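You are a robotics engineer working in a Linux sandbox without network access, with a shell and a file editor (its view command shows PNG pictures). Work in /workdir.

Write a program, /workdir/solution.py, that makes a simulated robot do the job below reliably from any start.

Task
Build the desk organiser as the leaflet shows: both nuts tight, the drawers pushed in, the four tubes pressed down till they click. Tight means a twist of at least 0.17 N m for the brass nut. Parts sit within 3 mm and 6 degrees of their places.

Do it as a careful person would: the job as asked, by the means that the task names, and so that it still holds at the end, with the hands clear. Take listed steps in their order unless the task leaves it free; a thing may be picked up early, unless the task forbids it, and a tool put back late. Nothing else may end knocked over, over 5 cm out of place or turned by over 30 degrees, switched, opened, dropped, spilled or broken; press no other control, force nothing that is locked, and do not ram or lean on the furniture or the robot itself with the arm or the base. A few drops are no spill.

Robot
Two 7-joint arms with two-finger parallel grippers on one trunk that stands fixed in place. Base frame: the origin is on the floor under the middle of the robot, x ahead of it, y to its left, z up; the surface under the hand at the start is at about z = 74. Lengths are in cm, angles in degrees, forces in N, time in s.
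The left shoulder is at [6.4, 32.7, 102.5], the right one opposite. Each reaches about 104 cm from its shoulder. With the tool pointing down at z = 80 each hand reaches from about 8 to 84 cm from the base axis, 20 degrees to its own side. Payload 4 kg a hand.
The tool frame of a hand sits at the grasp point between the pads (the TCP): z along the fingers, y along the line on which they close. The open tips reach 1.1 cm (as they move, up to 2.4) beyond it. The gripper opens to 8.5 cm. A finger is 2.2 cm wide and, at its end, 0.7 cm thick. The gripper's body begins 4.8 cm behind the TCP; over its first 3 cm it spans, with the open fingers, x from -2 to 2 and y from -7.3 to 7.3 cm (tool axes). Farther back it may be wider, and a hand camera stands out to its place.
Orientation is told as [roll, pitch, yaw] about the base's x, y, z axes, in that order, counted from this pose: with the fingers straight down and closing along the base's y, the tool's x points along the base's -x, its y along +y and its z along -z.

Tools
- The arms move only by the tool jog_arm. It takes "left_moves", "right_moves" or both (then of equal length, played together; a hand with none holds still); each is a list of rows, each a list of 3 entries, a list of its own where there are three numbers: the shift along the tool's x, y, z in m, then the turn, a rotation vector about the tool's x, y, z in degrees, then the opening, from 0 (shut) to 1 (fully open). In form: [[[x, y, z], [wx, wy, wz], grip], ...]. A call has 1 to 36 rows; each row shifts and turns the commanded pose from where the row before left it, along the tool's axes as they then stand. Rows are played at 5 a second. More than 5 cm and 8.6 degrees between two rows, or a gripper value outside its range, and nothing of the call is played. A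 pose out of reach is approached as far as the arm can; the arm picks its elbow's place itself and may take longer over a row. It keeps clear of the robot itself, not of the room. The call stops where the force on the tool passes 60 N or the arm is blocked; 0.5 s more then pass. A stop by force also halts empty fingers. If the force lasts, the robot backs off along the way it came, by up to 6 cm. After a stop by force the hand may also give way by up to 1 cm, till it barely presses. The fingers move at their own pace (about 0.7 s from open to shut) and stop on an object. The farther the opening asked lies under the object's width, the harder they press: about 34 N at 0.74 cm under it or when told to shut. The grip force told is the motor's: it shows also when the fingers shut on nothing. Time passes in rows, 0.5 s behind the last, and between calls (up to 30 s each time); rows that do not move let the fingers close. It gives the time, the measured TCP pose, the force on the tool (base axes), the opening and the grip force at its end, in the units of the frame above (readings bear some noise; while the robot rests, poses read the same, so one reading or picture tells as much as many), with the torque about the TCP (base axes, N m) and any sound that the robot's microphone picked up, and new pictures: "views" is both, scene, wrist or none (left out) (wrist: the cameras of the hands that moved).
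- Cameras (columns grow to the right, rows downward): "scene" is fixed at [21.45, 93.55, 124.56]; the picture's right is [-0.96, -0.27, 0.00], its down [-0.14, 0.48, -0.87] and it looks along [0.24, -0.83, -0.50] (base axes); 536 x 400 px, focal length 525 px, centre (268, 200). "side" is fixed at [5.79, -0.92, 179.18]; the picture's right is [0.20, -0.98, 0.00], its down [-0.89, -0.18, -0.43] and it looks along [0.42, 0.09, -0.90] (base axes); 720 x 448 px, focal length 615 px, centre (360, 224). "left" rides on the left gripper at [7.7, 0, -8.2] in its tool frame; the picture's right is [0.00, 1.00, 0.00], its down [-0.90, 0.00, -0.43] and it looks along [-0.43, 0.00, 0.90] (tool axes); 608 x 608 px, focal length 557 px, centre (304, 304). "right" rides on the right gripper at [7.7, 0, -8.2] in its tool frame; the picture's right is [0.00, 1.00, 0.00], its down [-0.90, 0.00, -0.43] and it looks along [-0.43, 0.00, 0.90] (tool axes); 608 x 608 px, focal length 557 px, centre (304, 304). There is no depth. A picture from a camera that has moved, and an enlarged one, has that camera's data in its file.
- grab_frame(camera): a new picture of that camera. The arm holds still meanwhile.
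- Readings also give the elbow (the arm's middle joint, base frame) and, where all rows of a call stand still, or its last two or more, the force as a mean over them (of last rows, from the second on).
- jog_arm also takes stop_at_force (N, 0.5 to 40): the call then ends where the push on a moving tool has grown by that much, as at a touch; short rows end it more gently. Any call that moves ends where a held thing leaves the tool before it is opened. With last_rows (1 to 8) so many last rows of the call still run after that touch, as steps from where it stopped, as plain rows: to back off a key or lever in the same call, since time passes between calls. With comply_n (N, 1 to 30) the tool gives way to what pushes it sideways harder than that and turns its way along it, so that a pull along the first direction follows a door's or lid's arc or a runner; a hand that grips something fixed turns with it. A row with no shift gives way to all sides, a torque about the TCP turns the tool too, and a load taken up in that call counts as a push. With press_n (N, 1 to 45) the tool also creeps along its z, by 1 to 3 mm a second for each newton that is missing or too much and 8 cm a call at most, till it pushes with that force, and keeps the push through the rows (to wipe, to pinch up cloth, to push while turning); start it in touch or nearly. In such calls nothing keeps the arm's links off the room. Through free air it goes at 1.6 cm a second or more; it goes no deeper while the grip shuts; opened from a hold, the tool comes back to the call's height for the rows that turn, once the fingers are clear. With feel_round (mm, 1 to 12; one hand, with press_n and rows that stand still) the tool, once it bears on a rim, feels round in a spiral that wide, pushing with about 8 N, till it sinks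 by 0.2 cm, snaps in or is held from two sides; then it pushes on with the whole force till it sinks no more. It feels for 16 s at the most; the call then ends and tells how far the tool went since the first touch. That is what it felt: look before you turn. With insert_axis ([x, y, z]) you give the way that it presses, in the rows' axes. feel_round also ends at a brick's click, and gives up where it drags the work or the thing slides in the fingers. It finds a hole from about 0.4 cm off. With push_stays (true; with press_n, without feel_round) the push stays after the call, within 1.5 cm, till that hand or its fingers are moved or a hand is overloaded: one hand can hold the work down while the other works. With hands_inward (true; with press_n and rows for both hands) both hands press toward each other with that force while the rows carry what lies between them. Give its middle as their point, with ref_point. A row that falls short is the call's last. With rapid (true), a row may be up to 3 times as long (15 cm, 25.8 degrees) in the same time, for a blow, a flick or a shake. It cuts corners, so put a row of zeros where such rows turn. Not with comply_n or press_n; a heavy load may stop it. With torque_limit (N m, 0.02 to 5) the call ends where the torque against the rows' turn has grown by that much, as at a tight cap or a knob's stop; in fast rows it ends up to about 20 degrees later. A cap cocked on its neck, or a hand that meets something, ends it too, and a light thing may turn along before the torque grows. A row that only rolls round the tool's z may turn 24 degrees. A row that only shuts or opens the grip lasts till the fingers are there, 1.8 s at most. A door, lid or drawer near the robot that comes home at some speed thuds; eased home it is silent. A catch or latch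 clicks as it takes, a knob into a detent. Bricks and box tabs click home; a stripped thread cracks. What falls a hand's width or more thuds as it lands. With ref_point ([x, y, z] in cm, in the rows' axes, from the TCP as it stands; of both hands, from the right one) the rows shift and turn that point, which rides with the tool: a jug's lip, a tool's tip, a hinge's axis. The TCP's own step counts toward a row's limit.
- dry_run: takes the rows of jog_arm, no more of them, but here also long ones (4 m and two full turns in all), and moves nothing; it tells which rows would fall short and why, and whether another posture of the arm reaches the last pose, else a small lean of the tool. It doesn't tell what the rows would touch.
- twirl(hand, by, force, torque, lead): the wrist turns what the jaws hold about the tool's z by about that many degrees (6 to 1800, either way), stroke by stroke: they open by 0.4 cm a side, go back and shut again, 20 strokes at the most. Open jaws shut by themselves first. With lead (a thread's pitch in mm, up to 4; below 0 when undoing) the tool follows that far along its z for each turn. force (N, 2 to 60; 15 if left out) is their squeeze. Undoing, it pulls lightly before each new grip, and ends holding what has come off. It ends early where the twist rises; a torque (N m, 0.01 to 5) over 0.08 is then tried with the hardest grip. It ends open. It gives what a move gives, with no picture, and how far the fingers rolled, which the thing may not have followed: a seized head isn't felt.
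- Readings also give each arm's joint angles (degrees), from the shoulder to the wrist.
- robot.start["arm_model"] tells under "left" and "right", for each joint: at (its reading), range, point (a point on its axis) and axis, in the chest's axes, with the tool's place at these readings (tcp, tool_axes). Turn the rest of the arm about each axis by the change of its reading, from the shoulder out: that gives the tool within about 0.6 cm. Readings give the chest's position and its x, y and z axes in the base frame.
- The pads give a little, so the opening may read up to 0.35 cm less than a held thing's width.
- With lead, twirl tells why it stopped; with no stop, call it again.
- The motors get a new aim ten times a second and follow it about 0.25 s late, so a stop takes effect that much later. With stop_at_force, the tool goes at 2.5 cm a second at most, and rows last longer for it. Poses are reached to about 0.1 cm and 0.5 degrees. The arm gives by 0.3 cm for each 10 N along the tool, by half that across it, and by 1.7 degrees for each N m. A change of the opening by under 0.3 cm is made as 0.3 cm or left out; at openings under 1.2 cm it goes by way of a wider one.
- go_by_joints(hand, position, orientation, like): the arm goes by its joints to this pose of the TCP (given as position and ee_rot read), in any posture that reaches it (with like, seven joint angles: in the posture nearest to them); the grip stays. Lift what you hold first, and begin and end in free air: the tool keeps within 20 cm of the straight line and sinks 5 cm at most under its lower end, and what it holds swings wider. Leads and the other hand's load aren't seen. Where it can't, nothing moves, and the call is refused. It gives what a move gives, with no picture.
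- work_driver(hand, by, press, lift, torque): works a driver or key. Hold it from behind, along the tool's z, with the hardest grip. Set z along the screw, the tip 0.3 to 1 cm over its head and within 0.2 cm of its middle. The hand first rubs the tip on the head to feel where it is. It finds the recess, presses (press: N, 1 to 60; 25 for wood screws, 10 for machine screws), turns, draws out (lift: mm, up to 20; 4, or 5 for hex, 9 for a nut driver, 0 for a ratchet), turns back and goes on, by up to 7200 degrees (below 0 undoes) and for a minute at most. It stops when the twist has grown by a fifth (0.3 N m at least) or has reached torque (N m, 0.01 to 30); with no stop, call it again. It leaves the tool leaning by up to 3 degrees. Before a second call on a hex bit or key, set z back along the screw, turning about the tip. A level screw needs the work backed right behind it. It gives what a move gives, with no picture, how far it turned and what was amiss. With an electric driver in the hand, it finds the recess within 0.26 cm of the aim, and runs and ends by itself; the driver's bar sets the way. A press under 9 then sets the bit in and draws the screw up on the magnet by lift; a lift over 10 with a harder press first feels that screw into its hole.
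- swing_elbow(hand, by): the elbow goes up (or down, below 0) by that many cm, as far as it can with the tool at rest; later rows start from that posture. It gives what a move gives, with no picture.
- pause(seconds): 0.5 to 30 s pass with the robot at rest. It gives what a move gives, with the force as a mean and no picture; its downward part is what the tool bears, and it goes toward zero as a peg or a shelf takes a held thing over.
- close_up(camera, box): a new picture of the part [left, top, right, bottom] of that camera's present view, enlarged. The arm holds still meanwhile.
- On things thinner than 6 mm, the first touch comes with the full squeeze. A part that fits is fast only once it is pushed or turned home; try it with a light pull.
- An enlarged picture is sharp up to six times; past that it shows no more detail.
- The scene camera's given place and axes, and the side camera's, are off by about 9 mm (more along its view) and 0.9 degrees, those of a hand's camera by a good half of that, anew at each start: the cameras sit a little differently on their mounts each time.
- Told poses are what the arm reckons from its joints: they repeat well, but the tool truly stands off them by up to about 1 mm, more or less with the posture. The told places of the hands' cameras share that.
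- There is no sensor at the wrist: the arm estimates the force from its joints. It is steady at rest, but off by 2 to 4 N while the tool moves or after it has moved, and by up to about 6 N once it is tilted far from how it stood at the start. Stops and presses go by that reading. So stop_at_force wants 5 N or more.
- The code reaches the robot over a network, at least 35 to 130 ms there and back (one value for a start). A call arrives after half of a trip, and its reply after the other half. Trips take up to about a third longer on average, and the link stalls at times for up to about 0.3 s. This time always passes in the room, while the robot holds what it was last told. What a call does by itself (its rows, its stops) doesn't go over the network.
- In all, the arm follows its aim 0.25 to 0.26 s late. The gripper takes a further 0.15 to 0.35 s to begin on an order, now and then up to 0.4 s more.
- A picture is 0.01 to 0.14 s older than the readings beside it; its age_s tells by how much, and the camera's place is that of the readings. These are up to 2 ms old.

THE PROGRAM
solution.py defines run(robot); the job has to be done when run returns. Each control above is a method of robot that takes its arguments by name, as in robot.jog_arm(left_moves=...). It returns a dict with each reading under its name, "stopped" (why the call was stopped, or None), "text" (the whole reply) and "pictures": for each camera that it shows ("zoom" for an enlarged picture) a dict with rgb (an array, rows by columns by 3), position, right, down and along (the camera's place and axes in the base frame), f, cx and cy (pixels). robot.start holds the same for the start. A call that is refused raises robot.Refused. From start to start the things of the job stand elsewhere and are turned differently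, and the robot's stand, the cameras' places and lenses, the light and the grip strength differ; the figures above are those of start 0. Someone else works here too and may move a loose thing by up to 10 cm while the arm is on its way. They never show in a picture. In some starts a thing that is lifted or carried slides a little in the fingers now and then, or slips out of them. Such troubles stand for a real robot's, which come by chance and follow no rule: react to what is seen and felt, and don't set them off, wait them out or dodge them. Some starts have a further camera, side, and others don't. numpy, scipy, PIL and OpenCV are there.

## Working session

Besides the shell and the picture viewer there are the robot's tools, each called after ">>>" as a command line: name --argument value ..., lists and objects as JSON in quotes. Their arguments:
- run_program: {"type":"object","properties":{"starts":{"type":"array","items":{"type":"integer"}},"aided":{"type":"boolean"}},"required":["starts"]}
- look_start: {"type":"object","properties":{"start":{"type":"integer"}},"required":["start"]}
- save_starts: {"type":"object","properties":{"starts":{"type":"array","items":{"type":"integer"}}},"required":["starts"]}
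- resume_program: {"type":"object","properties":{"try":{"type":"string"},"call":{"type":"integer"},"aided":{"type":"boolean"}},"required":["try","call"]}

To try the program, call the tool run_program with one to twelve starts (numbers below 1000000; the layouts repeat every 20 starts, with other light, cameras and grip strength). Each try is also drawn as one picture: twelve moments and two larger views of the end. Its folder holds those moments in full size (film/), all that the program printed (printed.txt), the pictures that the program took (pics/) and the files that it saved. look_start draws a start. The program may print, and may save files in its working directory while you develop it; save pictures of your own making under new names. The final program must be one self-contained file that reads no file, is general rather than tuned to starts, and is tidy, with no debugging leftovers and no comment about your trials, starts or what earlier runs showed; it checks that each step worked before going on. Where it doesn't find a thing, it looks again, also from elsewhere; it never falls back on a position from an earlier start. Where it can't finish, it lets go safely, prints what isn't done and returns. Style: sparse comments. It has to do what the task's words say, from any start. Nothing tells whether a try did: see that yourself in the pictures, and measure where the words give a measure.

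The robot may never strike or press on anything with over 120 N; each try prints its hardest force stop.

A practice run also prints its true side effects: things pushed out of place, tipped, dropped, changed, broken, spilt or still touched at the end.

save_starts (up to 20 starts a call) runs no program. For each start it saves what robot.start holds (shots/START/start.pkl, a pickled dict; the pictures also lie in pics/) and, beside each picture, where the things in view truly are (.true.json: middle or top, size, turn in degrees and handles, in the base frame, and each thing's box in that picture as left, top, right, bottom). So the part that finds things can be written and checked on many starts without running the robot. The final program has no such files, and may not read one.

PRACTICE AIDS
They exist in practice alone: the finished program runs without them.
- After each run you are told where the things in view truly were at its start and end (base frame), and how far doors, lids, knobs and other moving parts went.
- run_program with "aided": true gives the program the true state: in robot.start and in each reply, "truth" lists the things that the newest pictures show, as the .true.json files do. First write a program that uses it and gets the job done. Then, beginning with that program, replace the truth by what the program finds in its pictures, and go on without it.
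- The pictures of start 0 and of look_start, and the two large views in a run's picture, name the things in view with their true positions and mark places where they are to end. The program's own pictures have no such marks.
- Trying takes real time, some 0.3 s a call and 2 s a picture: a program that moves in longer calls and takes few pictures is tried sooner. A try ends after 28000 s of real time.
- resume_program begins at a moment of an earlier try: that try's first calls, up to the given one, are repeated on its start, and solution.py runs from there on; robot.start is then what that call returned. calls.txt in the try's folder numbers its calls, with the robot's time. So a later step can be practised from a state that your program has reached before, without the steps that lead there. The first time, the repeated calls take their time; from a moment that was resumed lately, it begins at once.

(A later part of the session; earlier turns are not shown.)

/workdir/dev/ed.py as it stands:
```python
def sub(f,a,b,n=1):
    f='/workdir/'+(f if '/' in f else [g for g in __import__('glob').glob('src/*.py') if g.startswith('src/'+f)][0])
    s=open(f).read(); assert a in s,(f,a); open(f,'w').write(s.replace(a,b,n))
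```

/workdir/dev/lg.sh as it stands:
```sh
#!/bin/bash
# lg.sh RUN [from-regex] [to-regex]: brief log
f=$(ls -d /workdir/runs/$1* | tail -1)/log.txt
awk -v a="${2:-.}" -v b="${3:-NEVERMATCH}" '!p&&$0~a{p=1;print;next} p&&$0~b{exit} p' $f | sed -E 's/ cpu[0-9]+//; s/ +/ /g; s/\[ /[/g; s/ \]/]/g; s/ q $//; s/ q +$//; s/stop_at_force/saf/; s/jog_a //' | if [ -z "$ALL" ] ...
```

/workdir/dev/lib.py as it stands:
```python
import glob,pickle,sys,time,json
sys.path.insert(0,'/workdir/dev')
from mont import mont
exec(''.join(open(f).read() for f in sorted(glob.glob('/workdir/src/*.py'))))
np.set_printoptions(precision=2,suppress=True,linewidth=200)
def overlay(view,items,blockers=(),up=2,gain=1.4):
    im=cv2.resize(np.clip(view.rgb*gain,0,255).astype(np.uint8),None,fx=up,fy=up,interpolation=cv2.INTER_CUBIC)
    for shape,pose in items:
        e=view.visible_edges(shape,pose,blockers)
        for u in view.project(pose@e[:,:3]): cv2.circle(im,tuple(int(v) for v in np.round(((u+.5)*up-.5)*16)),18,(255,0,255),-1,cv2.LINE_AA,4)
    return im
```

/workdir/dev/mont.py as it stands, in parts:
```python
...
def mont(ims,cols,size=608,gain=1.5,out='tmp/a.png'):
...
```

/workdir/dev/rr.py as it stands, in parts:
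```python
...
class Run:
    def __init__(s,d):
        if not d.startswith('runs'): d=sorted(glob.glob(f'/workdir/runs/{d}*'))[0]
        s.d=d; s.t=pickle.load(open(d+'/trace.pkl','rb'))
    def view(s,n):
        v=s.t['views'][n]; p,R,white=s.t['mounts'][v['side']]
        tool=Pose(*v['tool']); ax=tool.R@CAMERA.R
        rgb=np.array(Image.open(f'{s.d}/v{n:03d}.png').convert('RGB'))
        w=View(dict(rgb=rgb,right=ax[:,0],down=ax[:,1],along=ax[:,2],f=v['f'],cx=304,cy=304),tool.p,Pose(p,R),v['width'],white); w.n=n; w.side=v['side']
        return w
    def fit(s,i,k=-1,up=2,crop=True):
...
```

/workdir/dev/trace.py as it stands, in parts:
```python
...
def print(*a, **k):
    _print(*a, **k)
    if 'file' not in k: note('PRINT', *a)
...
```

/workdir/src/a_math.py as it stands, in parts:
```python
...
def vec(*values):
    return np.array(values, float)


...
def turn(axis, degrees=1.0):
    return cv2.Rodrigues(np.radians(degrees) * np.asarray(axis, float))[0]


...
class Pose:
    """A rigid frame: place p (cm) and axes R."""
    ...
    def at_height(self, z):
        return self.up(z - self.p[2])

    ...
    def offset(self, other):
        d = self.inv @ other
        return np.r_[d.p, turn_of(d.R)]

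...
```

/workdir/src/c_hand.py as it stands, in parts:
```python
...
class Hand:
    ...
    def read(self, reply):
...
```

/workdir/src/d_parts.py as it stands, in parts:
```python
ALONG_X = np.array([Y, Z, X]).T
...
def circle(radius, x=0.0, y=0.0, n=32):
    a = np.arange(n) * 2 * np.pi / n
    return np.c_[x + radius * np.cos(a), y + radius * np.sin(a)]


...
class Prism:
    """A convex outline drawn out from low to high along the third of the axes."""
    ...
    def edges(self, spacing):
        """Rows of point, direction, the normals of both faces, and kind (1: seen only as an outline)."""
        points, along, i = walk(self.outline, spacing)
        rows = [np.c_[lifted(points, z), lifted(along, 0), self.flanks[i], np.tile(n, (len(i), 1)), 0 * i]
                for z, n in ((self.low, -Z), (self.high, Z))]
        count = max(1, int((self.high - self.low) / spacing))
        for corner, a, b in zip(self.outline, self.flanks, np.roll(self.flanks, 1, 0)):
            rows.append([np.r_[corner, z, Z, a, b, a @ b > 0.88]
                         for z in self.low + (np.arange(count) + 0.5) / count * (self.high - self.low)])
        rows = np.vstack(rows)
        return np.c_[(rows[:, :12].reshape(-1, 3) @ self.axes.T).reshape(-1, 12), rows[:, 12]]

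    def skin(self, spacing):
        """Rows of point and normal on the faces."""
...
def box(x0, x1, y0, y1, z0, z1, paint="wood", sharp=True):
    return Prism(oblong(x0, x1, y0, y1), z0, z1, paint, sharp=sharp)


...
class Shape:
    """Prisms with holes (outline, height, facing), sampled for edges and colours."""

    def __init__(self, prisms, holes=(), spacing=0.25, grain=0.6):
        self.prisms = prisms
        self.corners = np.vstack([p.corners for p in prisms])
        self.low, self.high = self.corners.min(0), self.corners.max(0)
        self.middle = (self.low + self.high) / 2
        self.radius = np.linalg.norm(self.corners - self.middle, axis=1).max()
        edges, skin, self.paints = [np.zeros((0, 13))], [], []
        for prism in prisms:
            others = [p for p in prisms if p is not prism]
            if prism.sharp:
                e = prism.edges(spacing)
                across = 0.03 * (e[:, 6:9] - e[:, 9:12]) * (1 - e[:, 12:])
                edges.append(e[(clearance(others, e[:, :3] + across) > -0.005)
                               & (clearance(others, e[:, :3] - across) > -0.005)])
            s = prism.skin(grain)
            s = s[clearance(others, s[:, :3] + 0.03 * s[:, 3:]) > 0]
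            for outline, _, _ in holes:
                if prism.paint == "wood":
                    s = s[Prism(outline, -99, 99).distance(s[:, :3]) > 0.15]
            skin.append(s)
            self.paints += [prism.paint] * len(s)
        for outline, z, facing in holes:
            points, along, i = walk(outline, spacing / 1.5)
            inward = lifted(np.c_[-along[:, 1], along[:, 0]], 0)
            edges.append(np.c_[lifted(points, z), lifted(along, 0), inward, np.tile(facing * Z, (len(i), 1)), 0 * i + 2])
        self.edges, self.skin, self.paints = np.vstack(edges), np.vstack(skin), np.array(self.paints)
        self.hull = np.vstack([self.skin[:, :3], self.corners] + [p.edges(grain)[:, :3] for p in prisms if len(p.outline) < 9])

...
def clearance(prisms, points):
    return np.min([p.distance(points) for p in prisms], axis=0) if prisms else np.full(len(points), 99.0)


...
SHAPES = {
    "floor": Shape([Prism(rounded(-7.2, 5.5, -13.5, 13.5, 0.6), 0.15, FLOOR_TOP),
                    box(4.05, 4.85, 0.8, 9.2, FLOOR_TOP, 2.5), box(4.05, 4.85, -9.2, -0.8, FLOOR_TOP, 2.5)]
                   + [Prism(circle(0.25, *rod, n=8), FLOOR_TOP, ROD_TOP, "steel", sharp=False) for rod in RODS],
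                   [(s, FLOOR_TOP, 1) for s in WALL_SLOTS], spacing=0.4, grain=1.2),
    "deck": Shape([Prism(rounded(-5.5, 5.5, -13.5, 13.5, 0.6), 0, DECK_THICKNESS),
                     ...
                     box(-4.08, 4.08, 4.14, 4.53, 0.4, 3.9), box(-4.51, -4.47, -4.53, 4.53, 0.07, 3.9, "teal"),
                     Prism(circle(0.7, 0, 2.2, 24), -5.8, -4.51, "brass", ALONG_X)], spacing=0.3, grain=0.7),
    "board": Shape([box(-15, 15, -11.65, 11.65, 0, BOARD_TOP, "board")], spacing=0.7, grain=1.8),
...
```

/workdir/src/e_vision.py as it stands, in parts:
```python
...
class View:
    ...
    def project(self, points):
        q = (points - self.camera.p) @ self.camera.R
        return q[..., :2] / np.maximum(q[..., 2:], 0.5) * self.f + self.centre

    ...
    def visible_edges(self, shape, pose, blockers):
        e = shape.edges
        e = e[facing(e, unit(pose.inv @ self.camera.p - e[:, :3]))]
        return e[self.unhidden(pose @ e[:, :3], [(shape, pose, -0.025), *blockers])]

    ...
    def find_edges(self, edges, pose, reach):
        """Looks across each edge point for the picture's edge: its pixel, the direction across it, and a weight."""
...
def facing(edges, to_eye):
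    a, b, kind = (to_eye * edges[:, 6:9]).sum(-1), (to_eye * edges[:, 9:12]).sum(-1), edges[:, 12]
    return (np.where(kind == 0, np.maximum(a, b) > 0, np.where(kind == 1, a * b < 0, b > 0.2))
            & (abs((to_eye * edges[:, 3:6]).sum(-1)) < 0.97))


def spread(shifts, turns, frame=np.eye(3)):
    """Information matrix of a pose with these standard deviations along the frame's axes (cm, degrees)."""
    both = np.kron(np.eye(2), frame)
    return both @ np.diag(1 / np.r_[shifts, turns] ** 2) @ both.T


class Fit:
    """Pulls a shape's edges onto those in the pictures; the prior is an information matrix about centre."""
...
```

```bash
cd /workdir && ALL=1 W=170 dev/lg.sh 012 PLACE "JOB right" | grep -v "FIT [6-9] " ; cat > tmp/x.py <<'EOF'
exec(open('dev/rr.py').read())
R=Run('012')
mont([R.fit(2,crop=False,up=1),R.fit(3,crop=False,up=1),R.fit(4,crop=False,up=1),R.fit(10,crop=False,up=1),R.fit(11,crop=False,up=1),R.fit(13,crop=False,up=1)],3,450,1.0)
EOF
python tmp/x.py
```

```text
[762 c254] PLACE left tool [49.27 20.4 79.48] yaw -0 tilt 0 pt [-2.4 4.33 2.5] w 0.4 cost 0.00
[765 c256] l 13 [43.72 20.43 87.49] [0.2 0.1 0.2] F [-0.7 0.7 -2.5] w 0.4 30.3 q [-9 30 -39 109 -155 -49 -43] 
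[765 c257] look 2 left [43.72 20.43 87.49] y-179.8 t179.8
[765 c257] FIT 2 held drawer [2] [46.36 16.11 82.63] y0.3 t2.8 q0.78 s0.83 c0.87 n99 d[0.23 -0.02 -0.63 0.13 2.71 0.01]
[765 c257] in tool [-0.35 -0.02 2.23] [-0.13 2.62 -0.01]
[765 c257] FIT 3 base organiser [2] [56.56 11.01 74.] y-0.1 t0.0 q0.76 s0.85 c0.89 n34 d[-0.1 -0.05 0.01 0.02 -0.05 0.02]
[765 c257] goal [48.71 20.38 80.01]
[767 c258] l 3 [43.3 20.4 81.] [-0.4 -2.7 -0.2] F [1.1 1.4 -2.4] w 0.4 29.9
[768 c259] l 3 [43.38 20.4 80.12] [0.2 -2.4 -0.2] F [0.6 0.5 -1.8] w 0.4 30.5
[770 c260] l 3 [43.43 20.36 80.16] [-0.4 -2.6 0.3] F [-0.2 0.1 -1.5] w 0.4 30.1
[771 c261] l 3 [43.3 20.36 80.12] [0. -2.9 -0.3] F [0.5 0.4 -2.] w 0.4 30.1
[775 c262] ! l 18 {'saf': 8} [48.4 20.41 80.12] [-0.1 -2.7 -1.] F [-5.7 0.3 -1.7] w 0.43 30.1 q [-4 40 -32 108 -146 -39 -47] 
[777 c263] l 1 [48.37 20.38 80.12] [-0.1 -2.7 -1.1] F [-0.6 0.1 -1.6] w 2.02 0.1
[778 c264] l 2 [48.34 20.41 86.7] [-0.1 -2.6 -0.3] F [0.2 -0.4 -2.8] w 2.02 0.1
[778 c265] look 3 left [48.34 20.41 86.7] y179.7 t177.3
[778 c265] FIT 4 base organiser [3] [56.49 10.83 73.99] y-0.3 t0.0 q0.23 s0.33 c0.63 n275 d[-0.07 -0.18 -0. -0. -0.01 -0.19]
[778 c265] FIT 5 base organiser [3] [56.44 10.83 73.98] y-0.2 t0.0 q0.20 s0.30 c0.62 n271 d[-0.05 -0. -0.01 -0. -0.02 0.15]
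[778 c265] PRINT left drawer: the organiser is not where it was
[779 c266] ! pause l 0 {'seconds': 0.5} [48.35 20.4 86.65] [-0.1 -2.5 -0.3] F [0.1 -0.6 -2.3] w 2.02 0.1 q [-8 34 -37 104 -152 -48 -43] 
[780 c267] ! pause r 0 {'seconds': 0.5} [29.94 -45.97 105.95] [0.1 0. 44.9] F [0.1 0.4 -0.3] w 8.53 0.0 q [-22 -5 6 108 0 76 -107] 
[781 c268] l 2 [48.06 20.34 93.25] [-0.1 -2.7 -0.2] F [-0.9 -1.5 -2.2] w 2.02 0.0
[783 c269] l 1 [48.09 20.35 93.21] [-0.1 -2.6 -0.3] F [-0.8 -1.7 -1.8] w 8.53 0.0
[785 c271] l 8 [48.09 10.91 109.42] [0.1 4.5 0.] F [-0.6 0.1 -2.3] w 8.53 0.1
[785 c272] look 4 left [48.09 10.91 109.42] y180.0 t175.6
[785 c272] FIT 10 base organiser [4] [60.5 10.68 73.98] y-2.6 t0.0 q0.98 s0.99 c0.97 n786 d[0. 0. -0. 0.01 -0. 0.02]
[790 c273] l 1 [48.09 10.91 109.41] [0.1 4.5 0.] F [-0.6 0. -2.3] w 0.68 0.1
[792 c275] l 10 [46.99 16.28 78.9] [0. -15.2 -2.3] F [-0.1 -1.1 -0.3] w 0.68 0.1 q [12 36 -20 121 -120 -21 -81] 
[797 c276] ! l 21 {'saf': 6} [53.36 16.02 78.84] [0. -15.2 -2.3] F [0. 0. -1.3] w 0.68 0.1 q [5 42 -26 109 -125 -28 -69] 
[798 c277] l 3 [48.28 16.26 85.81] [0. -15.4 -2.3] F [-0.5 -0.1 -1.] w 0.68 0.0
[798 c278] look 5 left [48.28 16.26 85.81] y177.7 t164.6
[798 c278] FIT 11 base organiser [5] [60.46 10.69 74.01] y-2.7 t0.0 q0.65 s0.67 c0.92 n167 d[-0.04 0. 0.03 -0. 0.02 -0.02]
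[798 c278] FIT 12 base organiser [5] [60.61 10.75 73.92] y-2.9 t0.2 q0.46 s0.87 c0.50 n112 d[0.15 0.07 -0.1 -0.18 -0.02 -0.28]
[798 c278] FIT 13 fit drawer [5] [60.28 15.65 75.44] y-2.8 t0.3 q0.11 s0.73 c0.15 n61 d[-0.17 -0.12 0.24 0.12 0.25 0.09]
[798 c278] off left drawer [-0.17 -0.12 0.24] [0.12 0.25 0.09]
```

View /workdir/tmp/a.png

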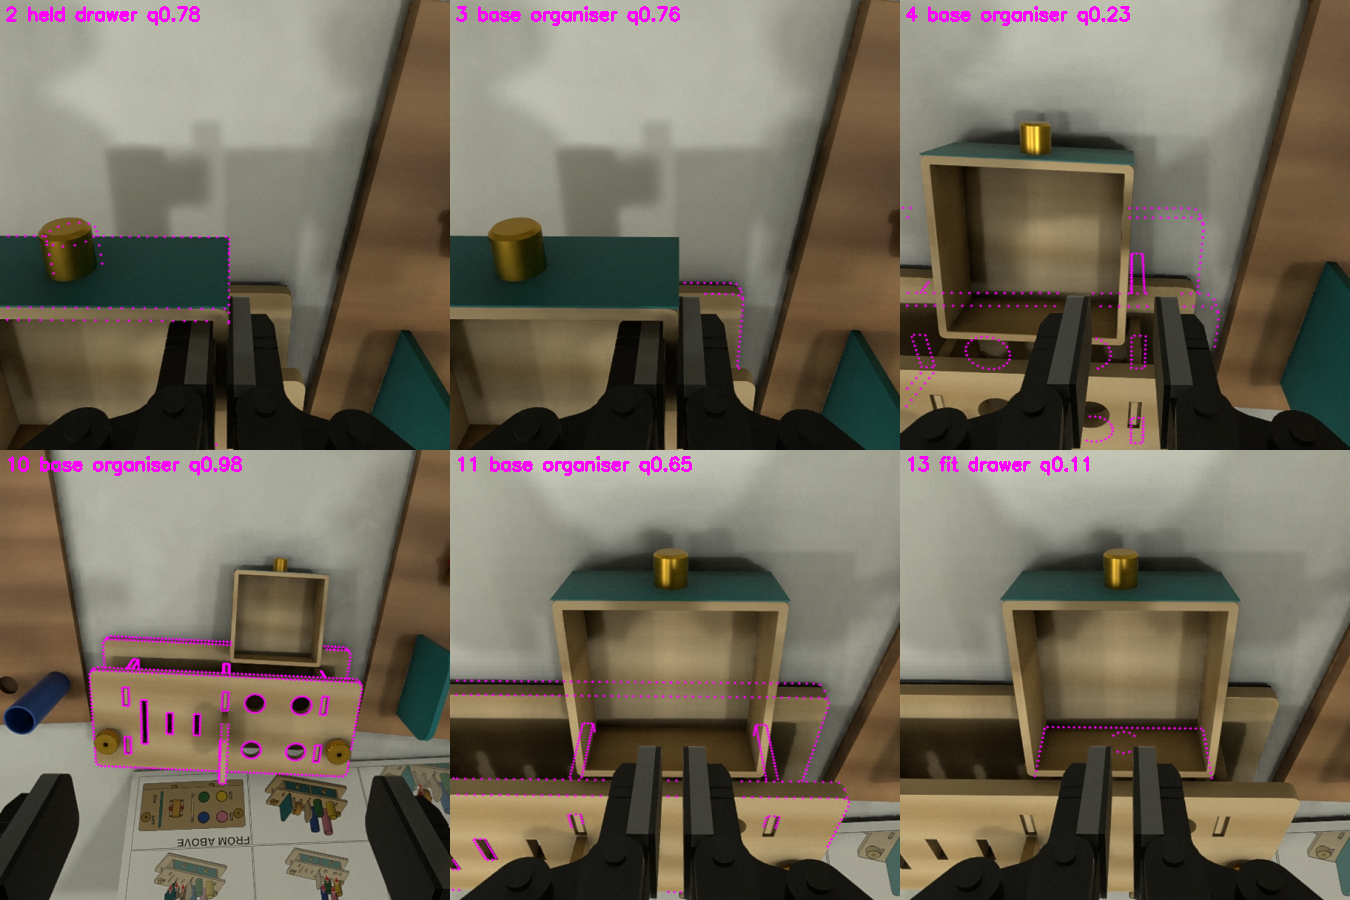

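```bash
cd /workdir && W=170 dev/lg.sh 012 . PLACE; cat > tmp/x.py <<'EOF'
exec(open('dev/rr.py').read())
R=Run('012')
f=R.t['fits'][2]; v=R.view(2)
p=Pose(*f['pose']); d=vec(0.23,-0.02,-0.63,0.13,2.71,0.01)
p0=p@Pose(d[:3],turn(d[3:])).inv
g=Fit(SHAPES['drawer'],p0,[v],spread((.05,.05,.05),(.3,.3,.3)),reach=0.25); print(g.support,p0.offset(g.pose))
a=overlay(v,[(SHAPES['drawer'],p0)],up=2)[520:1216,:700]
mont([('p0',a),R.fit(1,0),R.fit(1,1)],3,480,1.0)
EOF
python tmp/x.py
```

```text
[0 c244] === JOB left drawer
[0 c244] PICK drawer left tool [41.52 -6.82 79.59] yaw 2 tilt 0 pt [-2.4 4.33 2.5] w 0.4 cost 0.07
[755 c248] FIT 0 refit drawer [0] [44.09 -10.98 75.23] y2.1 t0.0 q0.80 s0.81 c0.94 n276 d[0.02 0.11 -0.19 0.31 -0.07 -0.01]
[756 c250] FIT 1 refit drawer [0, 1] [44.09 -10.98 75.24] y2.1 t0.0 q0.81 s0.81 c0.92 n460 d[0. 0. 0. 0.01 0.01 0.03]
[759 c252] ! l 6 {'saf': 8} [41.59 -6.68 79.41] [-0.1 0.1 2.2] F [0.5 0.3 -1.4] w 2.05 0.1
0.7755102040816326 [ 0.02 -0.02  0.01  0.09  0.15  0.02]
```

View /workdir/tmp/a.png

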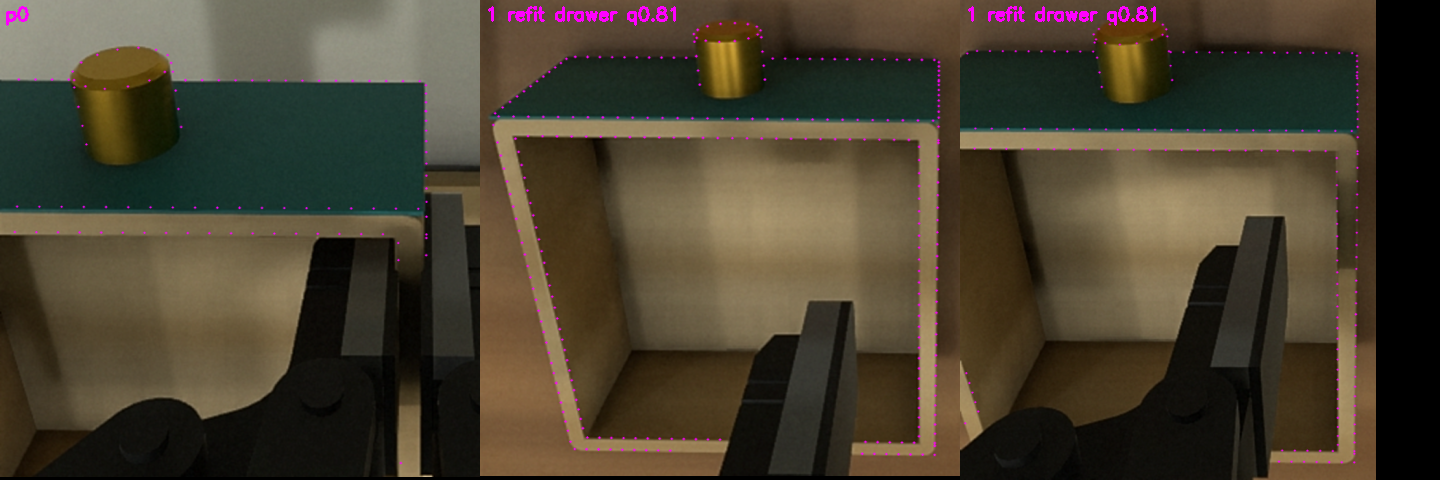

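```bash
cd /workdir && python - <<'EOF'
exec(open('dev/ed.py').read())
sub('d','''def __init__(self, prisms, holes=(), spacing=0.25, grain=0.6):''','''def __init__(self, prisms, holes=(), spacing=0.25, grain=0.6, creases=False):''')
sub('d','''            s = prism.skin(grain)
''','''                for flank, end in ((e[:, 6:9], e[:, 9:12]), (e[:, 9:12], e[:, 6:9])) if creases else ():
                    inner = ((clearance(others, e[:, :3] + 0.03 * (flank + end)) < 0) & (e[:, 12] == 0)
                             & (clearance(others, e[:, :3] + 0.03 * (flank - end)) > 0))
                    edges.append(np.c_[e[:, :6], flank, -end, 0 * e[:, 12] + 3][inner])
            s = prism.skin(grain)
''')
sub('d','''kind (1: seen only as an outline)''','''kind (1: an outline, 2: a hole's rim, 3: a crease)''')
sub('d','''spacing=0.3, grain=0.7),''','''spacing=0.25, grain=0.7, creases=True),''')
sub('e','''    return (np.where(kind == 0, np.maximum(a, b) > 0, np.where(kind == 1, a * b < 0, b > 0.2))''','''    return (np.choose(kind.astype(int), (np.maximum(a, b) > 0, a * b < 0, b > 0.2, np.minimum(a, b) > 0))''')
EOF
cat > tmp/x.py <<'EOF'
exec(open('dev/rr.py').read())
R=Run('012')
vs=[R.view(0),R.view(1)]
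p=Pose(*R.t['fits'][1]['pose']); p=p.at_height(75.28)
def mk(hx=4.47,hy=4.53,w=0.39,top=3.9,bot=0.07,fl=0.4,tt=0.04,tz0=0.07,tz1=3.9,kr=0.7,kx=5.8,kz=2.2):
    return Shape([box(-hx,hx,-hy,hy,bot,fl),box(-hx,-hx+w,-hy,hy,fl,top),box(hx-w,hx,-hy,hy,fl,top),box(-hx+w,hx-w,-hy,-hy+w,fl,top),box(-hx+w,hx-w,hy-w,hy,fl,top),
      box(-hx-tt,-hx,-hy,hy,tz0,tz1,'teal'),Prism(circle(kr,0,kz,24),-kx,-hx-tt,'brass',ALONG_X)],spacing=0.25,grain=0.7,creases=True)
f=R.t['fits'][2]; v2=R.view(2); d=vec(0.23,-0.02,-0.63,0.13,2.71,0.01); p0=Pose(*f['pose'])@Pose(d[:3],turn(d[3:])).inv
sets=[(vs,p),([v2],p0)]
def score(**k):
    s=mk(**k); out=0
    for views,pose in sets:
        g=Fit(s,pose,views,spread((.2,.2,.03),(.2,.2,1)),reach=0.15)
        for v in views:
            e=v.visible_edges(s,g.pose,[]); t,n,w=v.find_edges(e,g.pose,4); m=((t-v.project(g.pose@e[:,:3]))*n).sum(1)
            out+=np.mean((w>0.1)*np.exp(-(m/1.2)**2))
    return out/3
k=dict(hx=4.47,hy=4.53,w=0.39,top=3.9,bot=0.07,fl=0.4,tt=0.04,tz0=0.07,tz1=3.9,kr=0.7,kx=5.8,kz=2.2)
best=score(**k); print(best)
for st in (0.06,0.03,0.015):
    for name in k:
        for sg in (1,-1):
            while True:
                k2=dict(k); k2[name]=round(k[name]+sg*st,3)
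                if k2['tt']<0.02: break
                s=score(**k2)
                if s>best+0.002: best,k=s,k2
                else: break
print(best,k)
s=mk(**k)
mont([('',overlay(v,[(s,Fit(s,pose,views,spread((.2,.2,.03),(.2,.2,1)),reach=0.15).pose)],up=2)[a:a+800,:800]) for (views,pose),v,a in ((sets[0],vs[0],250),(sets[1],v2,416))],2,650,1.0)
EOF
python tmp/x.py
```

```text
0.7335530842550931
0.81954971815508 {'hx': 4.47, 'hy': 4.53, 'w': 0.39, 'top': 3.9, 'bot': 0.07, 'fl': 0.46, 'tt': 0.04, 'tz0': 0.04, 'tz1': 3.975, 'kr': 0.685, 'kx': 5.785, 'kz': 2.185}
```

View /workdir/tmp/a.png

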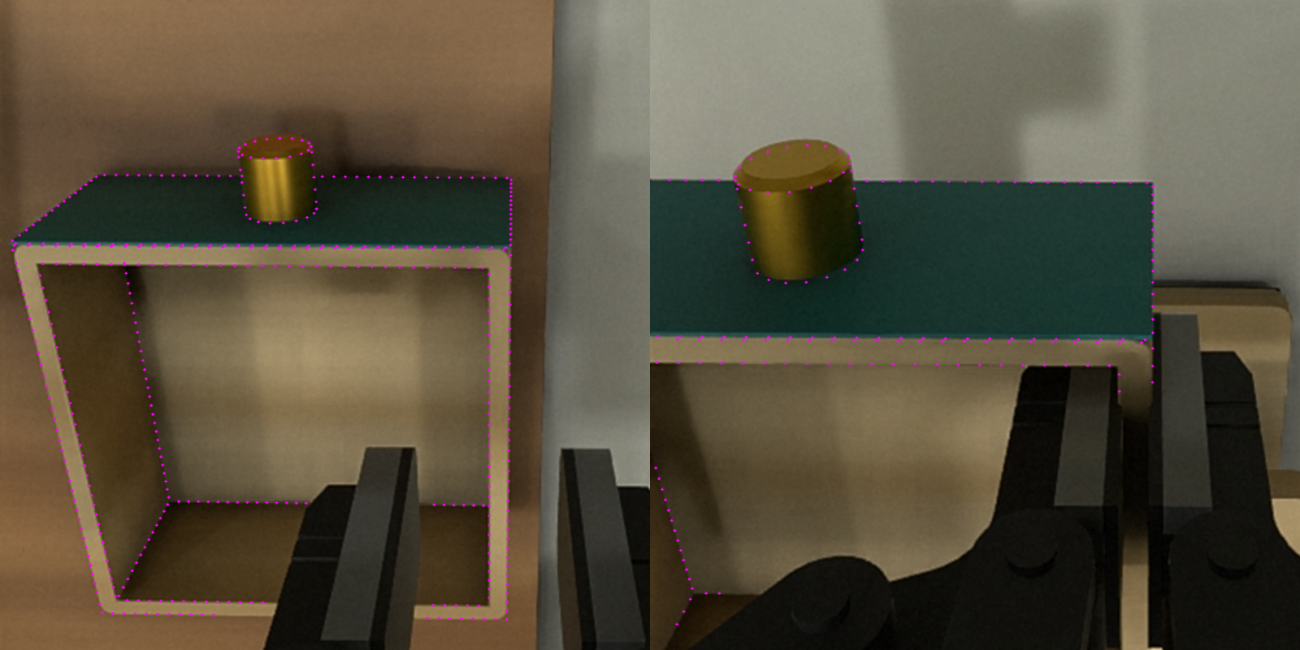

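```bash
cd /workdir && wc -l src/*.py dev/* && cat src/a_math.py src/b_arm.py src/c_hand.py
```

```text
   132 src/a_math.py
    83 src/b_arm.py
   185 src/c_hand.py
   243 src/d_parts.py
   306 src/e_vision.py
   199 src/f_world.py
   159 src/g_grasps.py
   155 src/h_eyes.py
   128 src/i_handling.py
   258 src/j_builder.py
    32 dev/base.py
    18 dev/dbg.py
     3 dev/ed.py
    93 dev/geo1.py
     4 dev/lg.sh
    11 dev/lib.py
     5 dev/make.sh
    10 dev/mont.py
     8 dev/resume.sh
    23 dev/rr.py
    29 dev/sm.py
    10 dev/summ.py
   114 dev/trace.py
    11 dev/truth.py
    32 dev/v3.py
  2251 total
"""Builds the desk organiser from its leaflet with two arms and their hand cameras."""
import functools
import itertools
import re

import cv2
import numpy as np
from scipy.optimize import least_squares
from scipy.spatial.transform import Rotation

X, Y, Z = np.eye(3)
DOWN = np.diag([-1.0, 1.0, -1.0])


class Trouble(Exception):
    """A step did not work."""


class Dropped(Trouble):
    """A part has left the fingers."""


class Lost(Trouble):
    """The organiser has moved."""


def vec(*values):
    return np.array(values, float)


def norm(v):
    return float(np.linalg.norm(v))


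def unit(v):
    return v / (np.linalg.norm(v, axis=-1, keepdims=True) + 1e-12)


def turn(axis, degrees=1.0):
    return cv2.Rodrigues(np.radians(degrees) * np.asarray(axis, float))[0]


def turn_of(R):
    return Rotation.from_matrix(R).as_rotvec(degrees=True)


def wrap(degrees, period=360.0):
    return (degrees + period / 2) % period - period / 2


def heading(v):
    return float(np.degrees(np.arctan2(v[1], v[0])))


def angle(a, b):
    return float(np.degrees(np.arccos(np.clip(unit(a) @ unit(b), -1, 1))))


def aligning(a, b):
    """The least turn that takes direction a to direction b."""
    return turn(unit(np.cross(a, b)), angle(a, b))


class Pose:
    """A rigid frame: place p (cm) and axes R."""

    def __init__(self, p=(0, 0, 0), R=None):
        self.p = np.array(p, float)
        self.R = np.eye(3) if R is None else np.array(R, float)

    def __matmul__(self, other):
        if isinstance(other, Pose):
            return Pose(self.R @ other.p + self.p, self.R @ other.R)
        return np.asarray(other, float) @ self.R.T + self.p

    @property
    def inv(self):
        return Pose(-self.R.T @ self.p, self.R.T)

    @property
    def yaw(self):
        return heading(self.R[:, 0])

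    @property
    def tilt(self):
        return angle(self.R[:, 2], Z)

    def shifted(self, by):
        return Pose(self.p + by, self.R)

    def up(self, by):
        return self.shifted(by * Z)

    def at_height(self, z):
        return self.up(z - self.p[2])

    def along(self, by):
        return self.shifted(by * self.R[:, 2])

    def nudged(self, d):
        """Shifted (cm) and turned (degrees) along its own axes."""
        return self @ Pose(d[:3], turn(d[3:]))

    def offset(self, other):
        d = self.inv @ other
        return np.r_[d.p, turn_of(d.R)]

    def gap(self, other):
        d = self.offset(other)
        return norm(d[:3]), norm(d[3:])


def flat(x, y, z, yaw=0.0):
    return Pose((x, y, z), turn(Z, yaw))


def tool_pose(p, yaw=0.0, pitch=0.0):
    return Pose(p, turn(Z, yaw) @ turn(Y, pitch) @ DOWN)


def between(a, b, laps=0, step=4.5, degrees=8.0):
    """Even steps from a to b; laps adds whole turns about the vertical."""
    quat = Rotation.from_matrix(b.R @ a.R.T).as_quat()
    spin = wrap(2 * np.degrees(np.arctan2(quat[2], quat[3]))) + 360 * laps
    lean = turn_of(turn(Z, -spin) @ b.R @ a.R.T)
    n = int(np.ceil(max(norm(b.p - a.p) / step, np.hypot(spin, norm(lean)) / degrees, 1e-6)))
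    return [Pose(a.p + t * (b.p - a.p), turn(Z, t * spin) @ turn(lean, t) @ a.R)
            for t in np.arange(1, n + 1) / n]


def through(poses, **limits):
    return [p for a, b in zip(poses, poses[1:]) for p in between(a, b, **limits)]


ELBOW_FLOOR, WRIST = 100.0, 31.0


class Arm:
    """Kinematics of one arm, from the model that the robot gives."""

    def __init__(self, model, chest):
        self.zero = np.array(model["at"], float)
        self.low, self.high = np.array(model["range"], float).T
        self.points = chest @ np.array(model["point"], float)
        self.axes = unit(np.array(model["axis"], float) @ chest.R.T)
        self.tool = chest @ Pose(model["tcp"], Rotation.from_matrix(np.array(model["tool_axes"]).T).as_matrix())
        self.shoulder = self.points[1]

    def stretch(self, tool):
        """From the shoulder to the wrist."""
        return tool.along(-WRIST).p - self.shoulder

    def forward(self, q):
        R, t = np.eye(3), np.zeros(3)
        points, axes = np.empty((7, 3)), np.empty((7, 3))
        for i, (point, axis, d) in enumerate(zip(self.points, self.axes, q - self.zero)):
            points[i], axes[i] = R @ point + t, R @ axis
            R = R @ turn(axis, d)
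            t = points[i] - R @ point
        return Pose(R @ self.tool.p + t, R @ self.tool.R), points, axes

    def margin(self, q):
        room = np.minimum(q - self.low, self.high - q)
        return float(min(room.min(), room[3] if q[3] > 70 else room[3] - 14))

    def solve(self, q, goal, rounds=8, relax=2.0):
        """Joint angles near q that reach the goal, drifting off the limits; None if there are none."""
        q = np.array(q, float)
        for k in range(rounds):
            pose, points, axes = self.forward(q)
            error = np.r_[(goal.p - pose.p) / 30, cv2.Rodrigues(goal.R @ pose.R.T)[0].ravel()]
            size = norm(error)
            if size < 2e-3 and k:
                return q
            J = np.vstack([np.cross(axes, pose.p - points).T / 30, axes.T])
            push = (np.exp((self.low - q) / 15) - np.exp((q - self.high) / 15)) * 4
            push[1] -= np.sign(q[1]) * np.clip((abs(q[1]) - 55) / 60, 0, 1)
            push = np.radians(np.clip(push, -1, 1) * relax) * (k < rounds - 4 and (k == 0 or size > 0.02))
            free = np.ones(7)
            for _ in range(3):
                A = J * free
                inverse = A.T @ np.linalg.inv(A @ A.T + 1e-4 * np.eye(6))
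                dq = np.degrees(push * free + inverse @ (error * min(1, 0.5 / (size + 1e-9)) - A @ push))
                stuck = ((q <= self.low) & (dq < 0)) | ((q >= self.high) & (dq > 0))
                if not stuck.any():
                    break
                free[stuck] = 0
            q = np.clip(q + dq * min(1, 30 / (abs(dq).max() + 1e-9)), self.low, self.high)
        return None

    def follow(self, q, poses):
        """The end posture and the least room to a joint limit along the poses; room is negative if they can't be followed."""
        room = 90.0
        for pose in poses:
            nxt = self.solve(q, pose)
            if nxt is None or abs(nxt - q).max() > 35 or self.forward(nxt)[1][3][2] < ELBOW_FLOOR:
                return q, -1.0
            q = nxt
            room = min(room, self.margin(q))
        return q, room

    def postures(self, goal):
        """Different joint solutions for a pose, with the elbow up."""
        bearing = np.sign(self.axes[0][2]) * heading(self.stretch(goal))
        found = []
        for swing, flip, wrist, roll in itertools.product((0, -55, 55), (1, -1), (1, -1), (-90, 90)):
            q = vec(bearing - swing * 0.6, 35, swing, 85, -swing * 0.4, 75, roll)
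            if flip < 0:
                q[:3] = q[0] + 180, -q[1], q[2] + 180
            if wrist < 0:
                q[4:6] = q[4] + 180, -q[5]
            q = self.solve(np.clip(wrap(q), self.low + 3, self.high - 3), goal, rounds=30, relax=4.0)
            if q is not None and all(abs(q - other).max() > 20 for other in found):
                found.append(q)
        return [q for q in found if self.forward(q)[1][3][2] > ELBOW_FLOOR + 8]


FULL_OPENING = 8.5
CAMERA = Pose((7.7, 0, -8.2), turn(Y, -25.4) @ turn(Z, 90))


def view_pose(target, distance, yaw=0.0, pitch=0.0):
    """The tool pose from which the hand's camera looks at the target."""
    R = tool_pose((0, 0, 0), yaw, pitch).R
    return Pose(target - R @ (distance * CAMERA.R[:, 2] + CAMERA.p), R)


class Hand:
    """One arm with its gripper and camera; keeps the commanded pose, since the rows are steps from it."""

    def __init__(self, robot, side):
        self.robot, self.side = robot, side
        self.sign = 1 if side == "left" else -1
        start = robot.start
        self.arm = Arm(start["arm_model"][side], Pose(start["chest position"], np.array(start["chest axes"]).T))
        self.load, self.held, self.grasp = None, None, None
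        self.mount, self.white = CAMERA, None
        self.read(start)
        self.aim, self.opening = self.pose, self.width

    def read(self, reply):
        def get(key):
            return np.array(reply[f"{self.side}_{key}"], float)

        self.reply = reply
        self.pose = Pose(get("position"), Rotation.from_euler("xyz", get("ee_rot"), degrees=True).as_matrix() @ DOWN)
        self.q, self.force = get("joint angles"), get("force")
        self.width, self.finger_force = float(get("width")), float(get("finger_force"))
        if self.load and self.width < min(self.grasp.width, 2.0) / 2:
            self.aim = self.pose
            raise Dropped(f"the {self.load.kind} slipped out of the fingers")
        return reply

    def look(self):
        picture = self.robot.grab_frame(camera=self.side)["pictures"][self.side]
        return View(picture, self.pose.p, self.mount, self.width, self.white)

    def call(self, control, **arguments):
        """A control that moves the hand by itself."""
        reply = self.read(getattr(self.robot, control)(hand=self.side, **arguments))
        self.aim = self.pose
        return reply

    def rows(self, poses):
        grip = float(np.clip(self.opening / FULL_OPENING, 0, 1))
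        steps = [a.offset(b) for a, b in zip([self.aim] + poses, poses)]
        return [[(d[:3] / 100).tolist(), d[3:].tolist(), grip] for d in steps]

    def play(self, poses, **options):
        """Plays the poses as rows; tells whether they ran without a stop."""
        for i in range(0, len(poses), 36):
            part = poses[i:i + 36]
            reply = self.read(self.robot.jog_arm(**{self.side + "_moves": self.rows(part)}, **options))
            shift, twist = self.pose.gap(part[-1])
            astray = reply["stopped"] or shift > 1.0 or twist > 3.0 or "press_n" in options or "comply_n" in options
            self.aim = self.pose if astray else part[-1]
            if reply["stopped"] or (shift > 1.0 and i + 36 < len(poses)):
                return False
        return True

    def move(self, *goals, step=4.5):
        if not self.play(through([self.aim, *goals], step=step)) or self.pose.gap(goals[-1])[0] > 1.5:
            raise Trouble(f"the {self.side} hand was stopped on its way")

    def touch(self, goal, force, step=0.2):
        """Moves toward the goal till it meets that force."""
        self.play(between(self.aim, goal, step=step), stop_at_force=force)

    def feel_in(self, force, radius):
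        """Feels round on a rim for the way down."""
        self.play([self.aim] * 8, press_n=force, feel_round=radius, insert_axis=(-self.aim.R[2]).tolist())

    def heard(self, sound):
        return sound in self.reply["text"]

    def settle(self, goal, shift=0.06, twist=0.3):
        """In free air: corrects what is left between the measured pose and the goal."""
        for _ in range(3):
            d = self.pose.gap(goal)
            if d[0] < shift and d[1] < twist:
                break
            self.aim = self.pose
            self.play(between(self.aim, goal.up(0.4).nudged([0, 0, 0, 0, 0, 1.2])) + [goal, goal])
        d = self.pose.gap(goal)
        self.aim = goal if d[0] < 0.2 and d[1] < 0.7 else self.pose

    def set_opening(self, opening):
        if abs(opening - self.opening) > 0.05:
            self.opening = opening
            self.play([self.aim])

    def strain(self, tool):
        """How awkward a tool pose is for this arm; infinite where it is out of reach."""
        stretch, tilt = norm(self.arm.stretch(tool)), angle(tool.R[:, 2], -Z)
        if not 27 < stretch < 72.6 or tilt > 63:
            return np.inf
        return ((tilt / 30) ** 2 + 0.45 * (1 + tool.R[0, 0]) + (max(stretch - 67, 0) / 4) ** 2
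                + (max(36 - stretch, 0) / 6) ** 2 + 0.01 * max(-self.sign * tool.p[1], 0))

    def within_reach(self, tool, pivot):
        """The pose, leaned about the pivot till the arm reaches it."""
        for _ in range(12):
            stretch = self.arm.stretch(tool)
            if norm(stretch) < 69:
                break
            R = turn(unit(np.cross(stretch, Z)), 4)
            tool = Pose(pivot + R @ (tool.p - pivot), R @ tool.R)
        return tool

    def reaches(self, poses):
        few = poses[::-1][::len(poses) // 34 + 1][::-1]
        try:
            return "fall short" not in self.robot.dry_run(**{self.side + "_moves": self.rows(few)})["text"]
        except self.robot.Refused:
            return True

    @staticmethod
    def routes(start, goal, safe):
        lift, over = (p.at_height(max(p.p[2], safe)) for p in (start, goal))
        for laps in (0, 1, -1):
            across = between(lift, over, laps)
            if laps == 0 or len(across) <= 42:
                yield between(start, lift) + across + between(over, goal)

    def station(self, R):
        """A pose in free air on the arm's own side."""
        return Pose(vec(40, 26 * self.sign, 108) + 12 * R[:, 2] * (1, 1, 0), R)

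    def postures_for(self, goal, then, safe):
        """Postures at the station from which the goal and the poses after it can be reached, best first."""
        station = self.station(goal.R)
        path = through([station, goal.at_height(max(goal.p[2], safe)), goal, *then], step=7, degrees=12)
        outward = self.sign * unit(np.cross(Z, self.arm.stretch(station)))
        scored = []
        for q in self.arm.postures(station):
            swing = outward @ (self.arm.forward(q)[1][3] - self.arm.shoulder)
            room = min(self.arm.follow(q, path)[1], self.arm.margin(q)) if swing > -5 else -1
            if room >= 0:
                scored.append((min(room, 30) - 0.4 * abs(swing - 12) - 0.02 * abs(q - self.q).max(), room, q))
        return [s[1:] for s in sorted(scored, key=lambda s: -s[0])]

    def can_go(self, goal, then, safe):
        later = through([goal, *then], step=7, degrees=12)
        return (any(self.arm.follow(self.q, route + later)[1] >= 0 for route in self.routes(self.aim, goal, safe))
                or bool(self.postures_for(goal, then, safe)))

    def go(self, goal, then=(), safe=100.0):
        """Travels to the goal over the work, in a posture that also reaches the poses after it."""
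        later = through([goal, *then], step=7, degrees=12)

        def direct(need):
            for route in self.routes(self.aim, goal, safe):
                if self.arm.follow(self.q, route + later)[1] >= need and self.reaches(route + later):
                    return route

        route, postures = direct(5), None
        for need in (5, 0):
            if not route and not need:
                route = direct(0)
            if not route and postures is None:
                postures = self.postures_for(goal, then, safe)
            for room, q in postures[:3] if not route else ():
                if room >= need and self.change_posture(self.station(goal.R), q):
                    route = direct(0)
                    if route:
                        break
        if not route:
            raise Trouble(f"the {self.side} hand does not reach {np.round(goal.p)}")
        if not self.play(route + [goal]) or self.pose.gap(goal)[0] > 1.0 or self.pose.gap(goal)[1] > 3.0:
            raise Trouble(f"the {self.side} hand was stopped on its way")

    def change_posture(self, goal, q):
        lift = self.aim.at_height(max(self.aim.p[2], 100.0))
        self.move(lift, self.station(lift.R))
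        rpy = Rotation.from_matrix(goal.R @ DOWN).as_euler("xyz", degrees=True)
        try:
            self.call("go_by_joints", position=goal.p.tolist(), orientation=rpy.tolist(), like=q.tolist())
        except self.robot.Refused:
            return False
        return self.pose.gap(goal)[0] < 2
```

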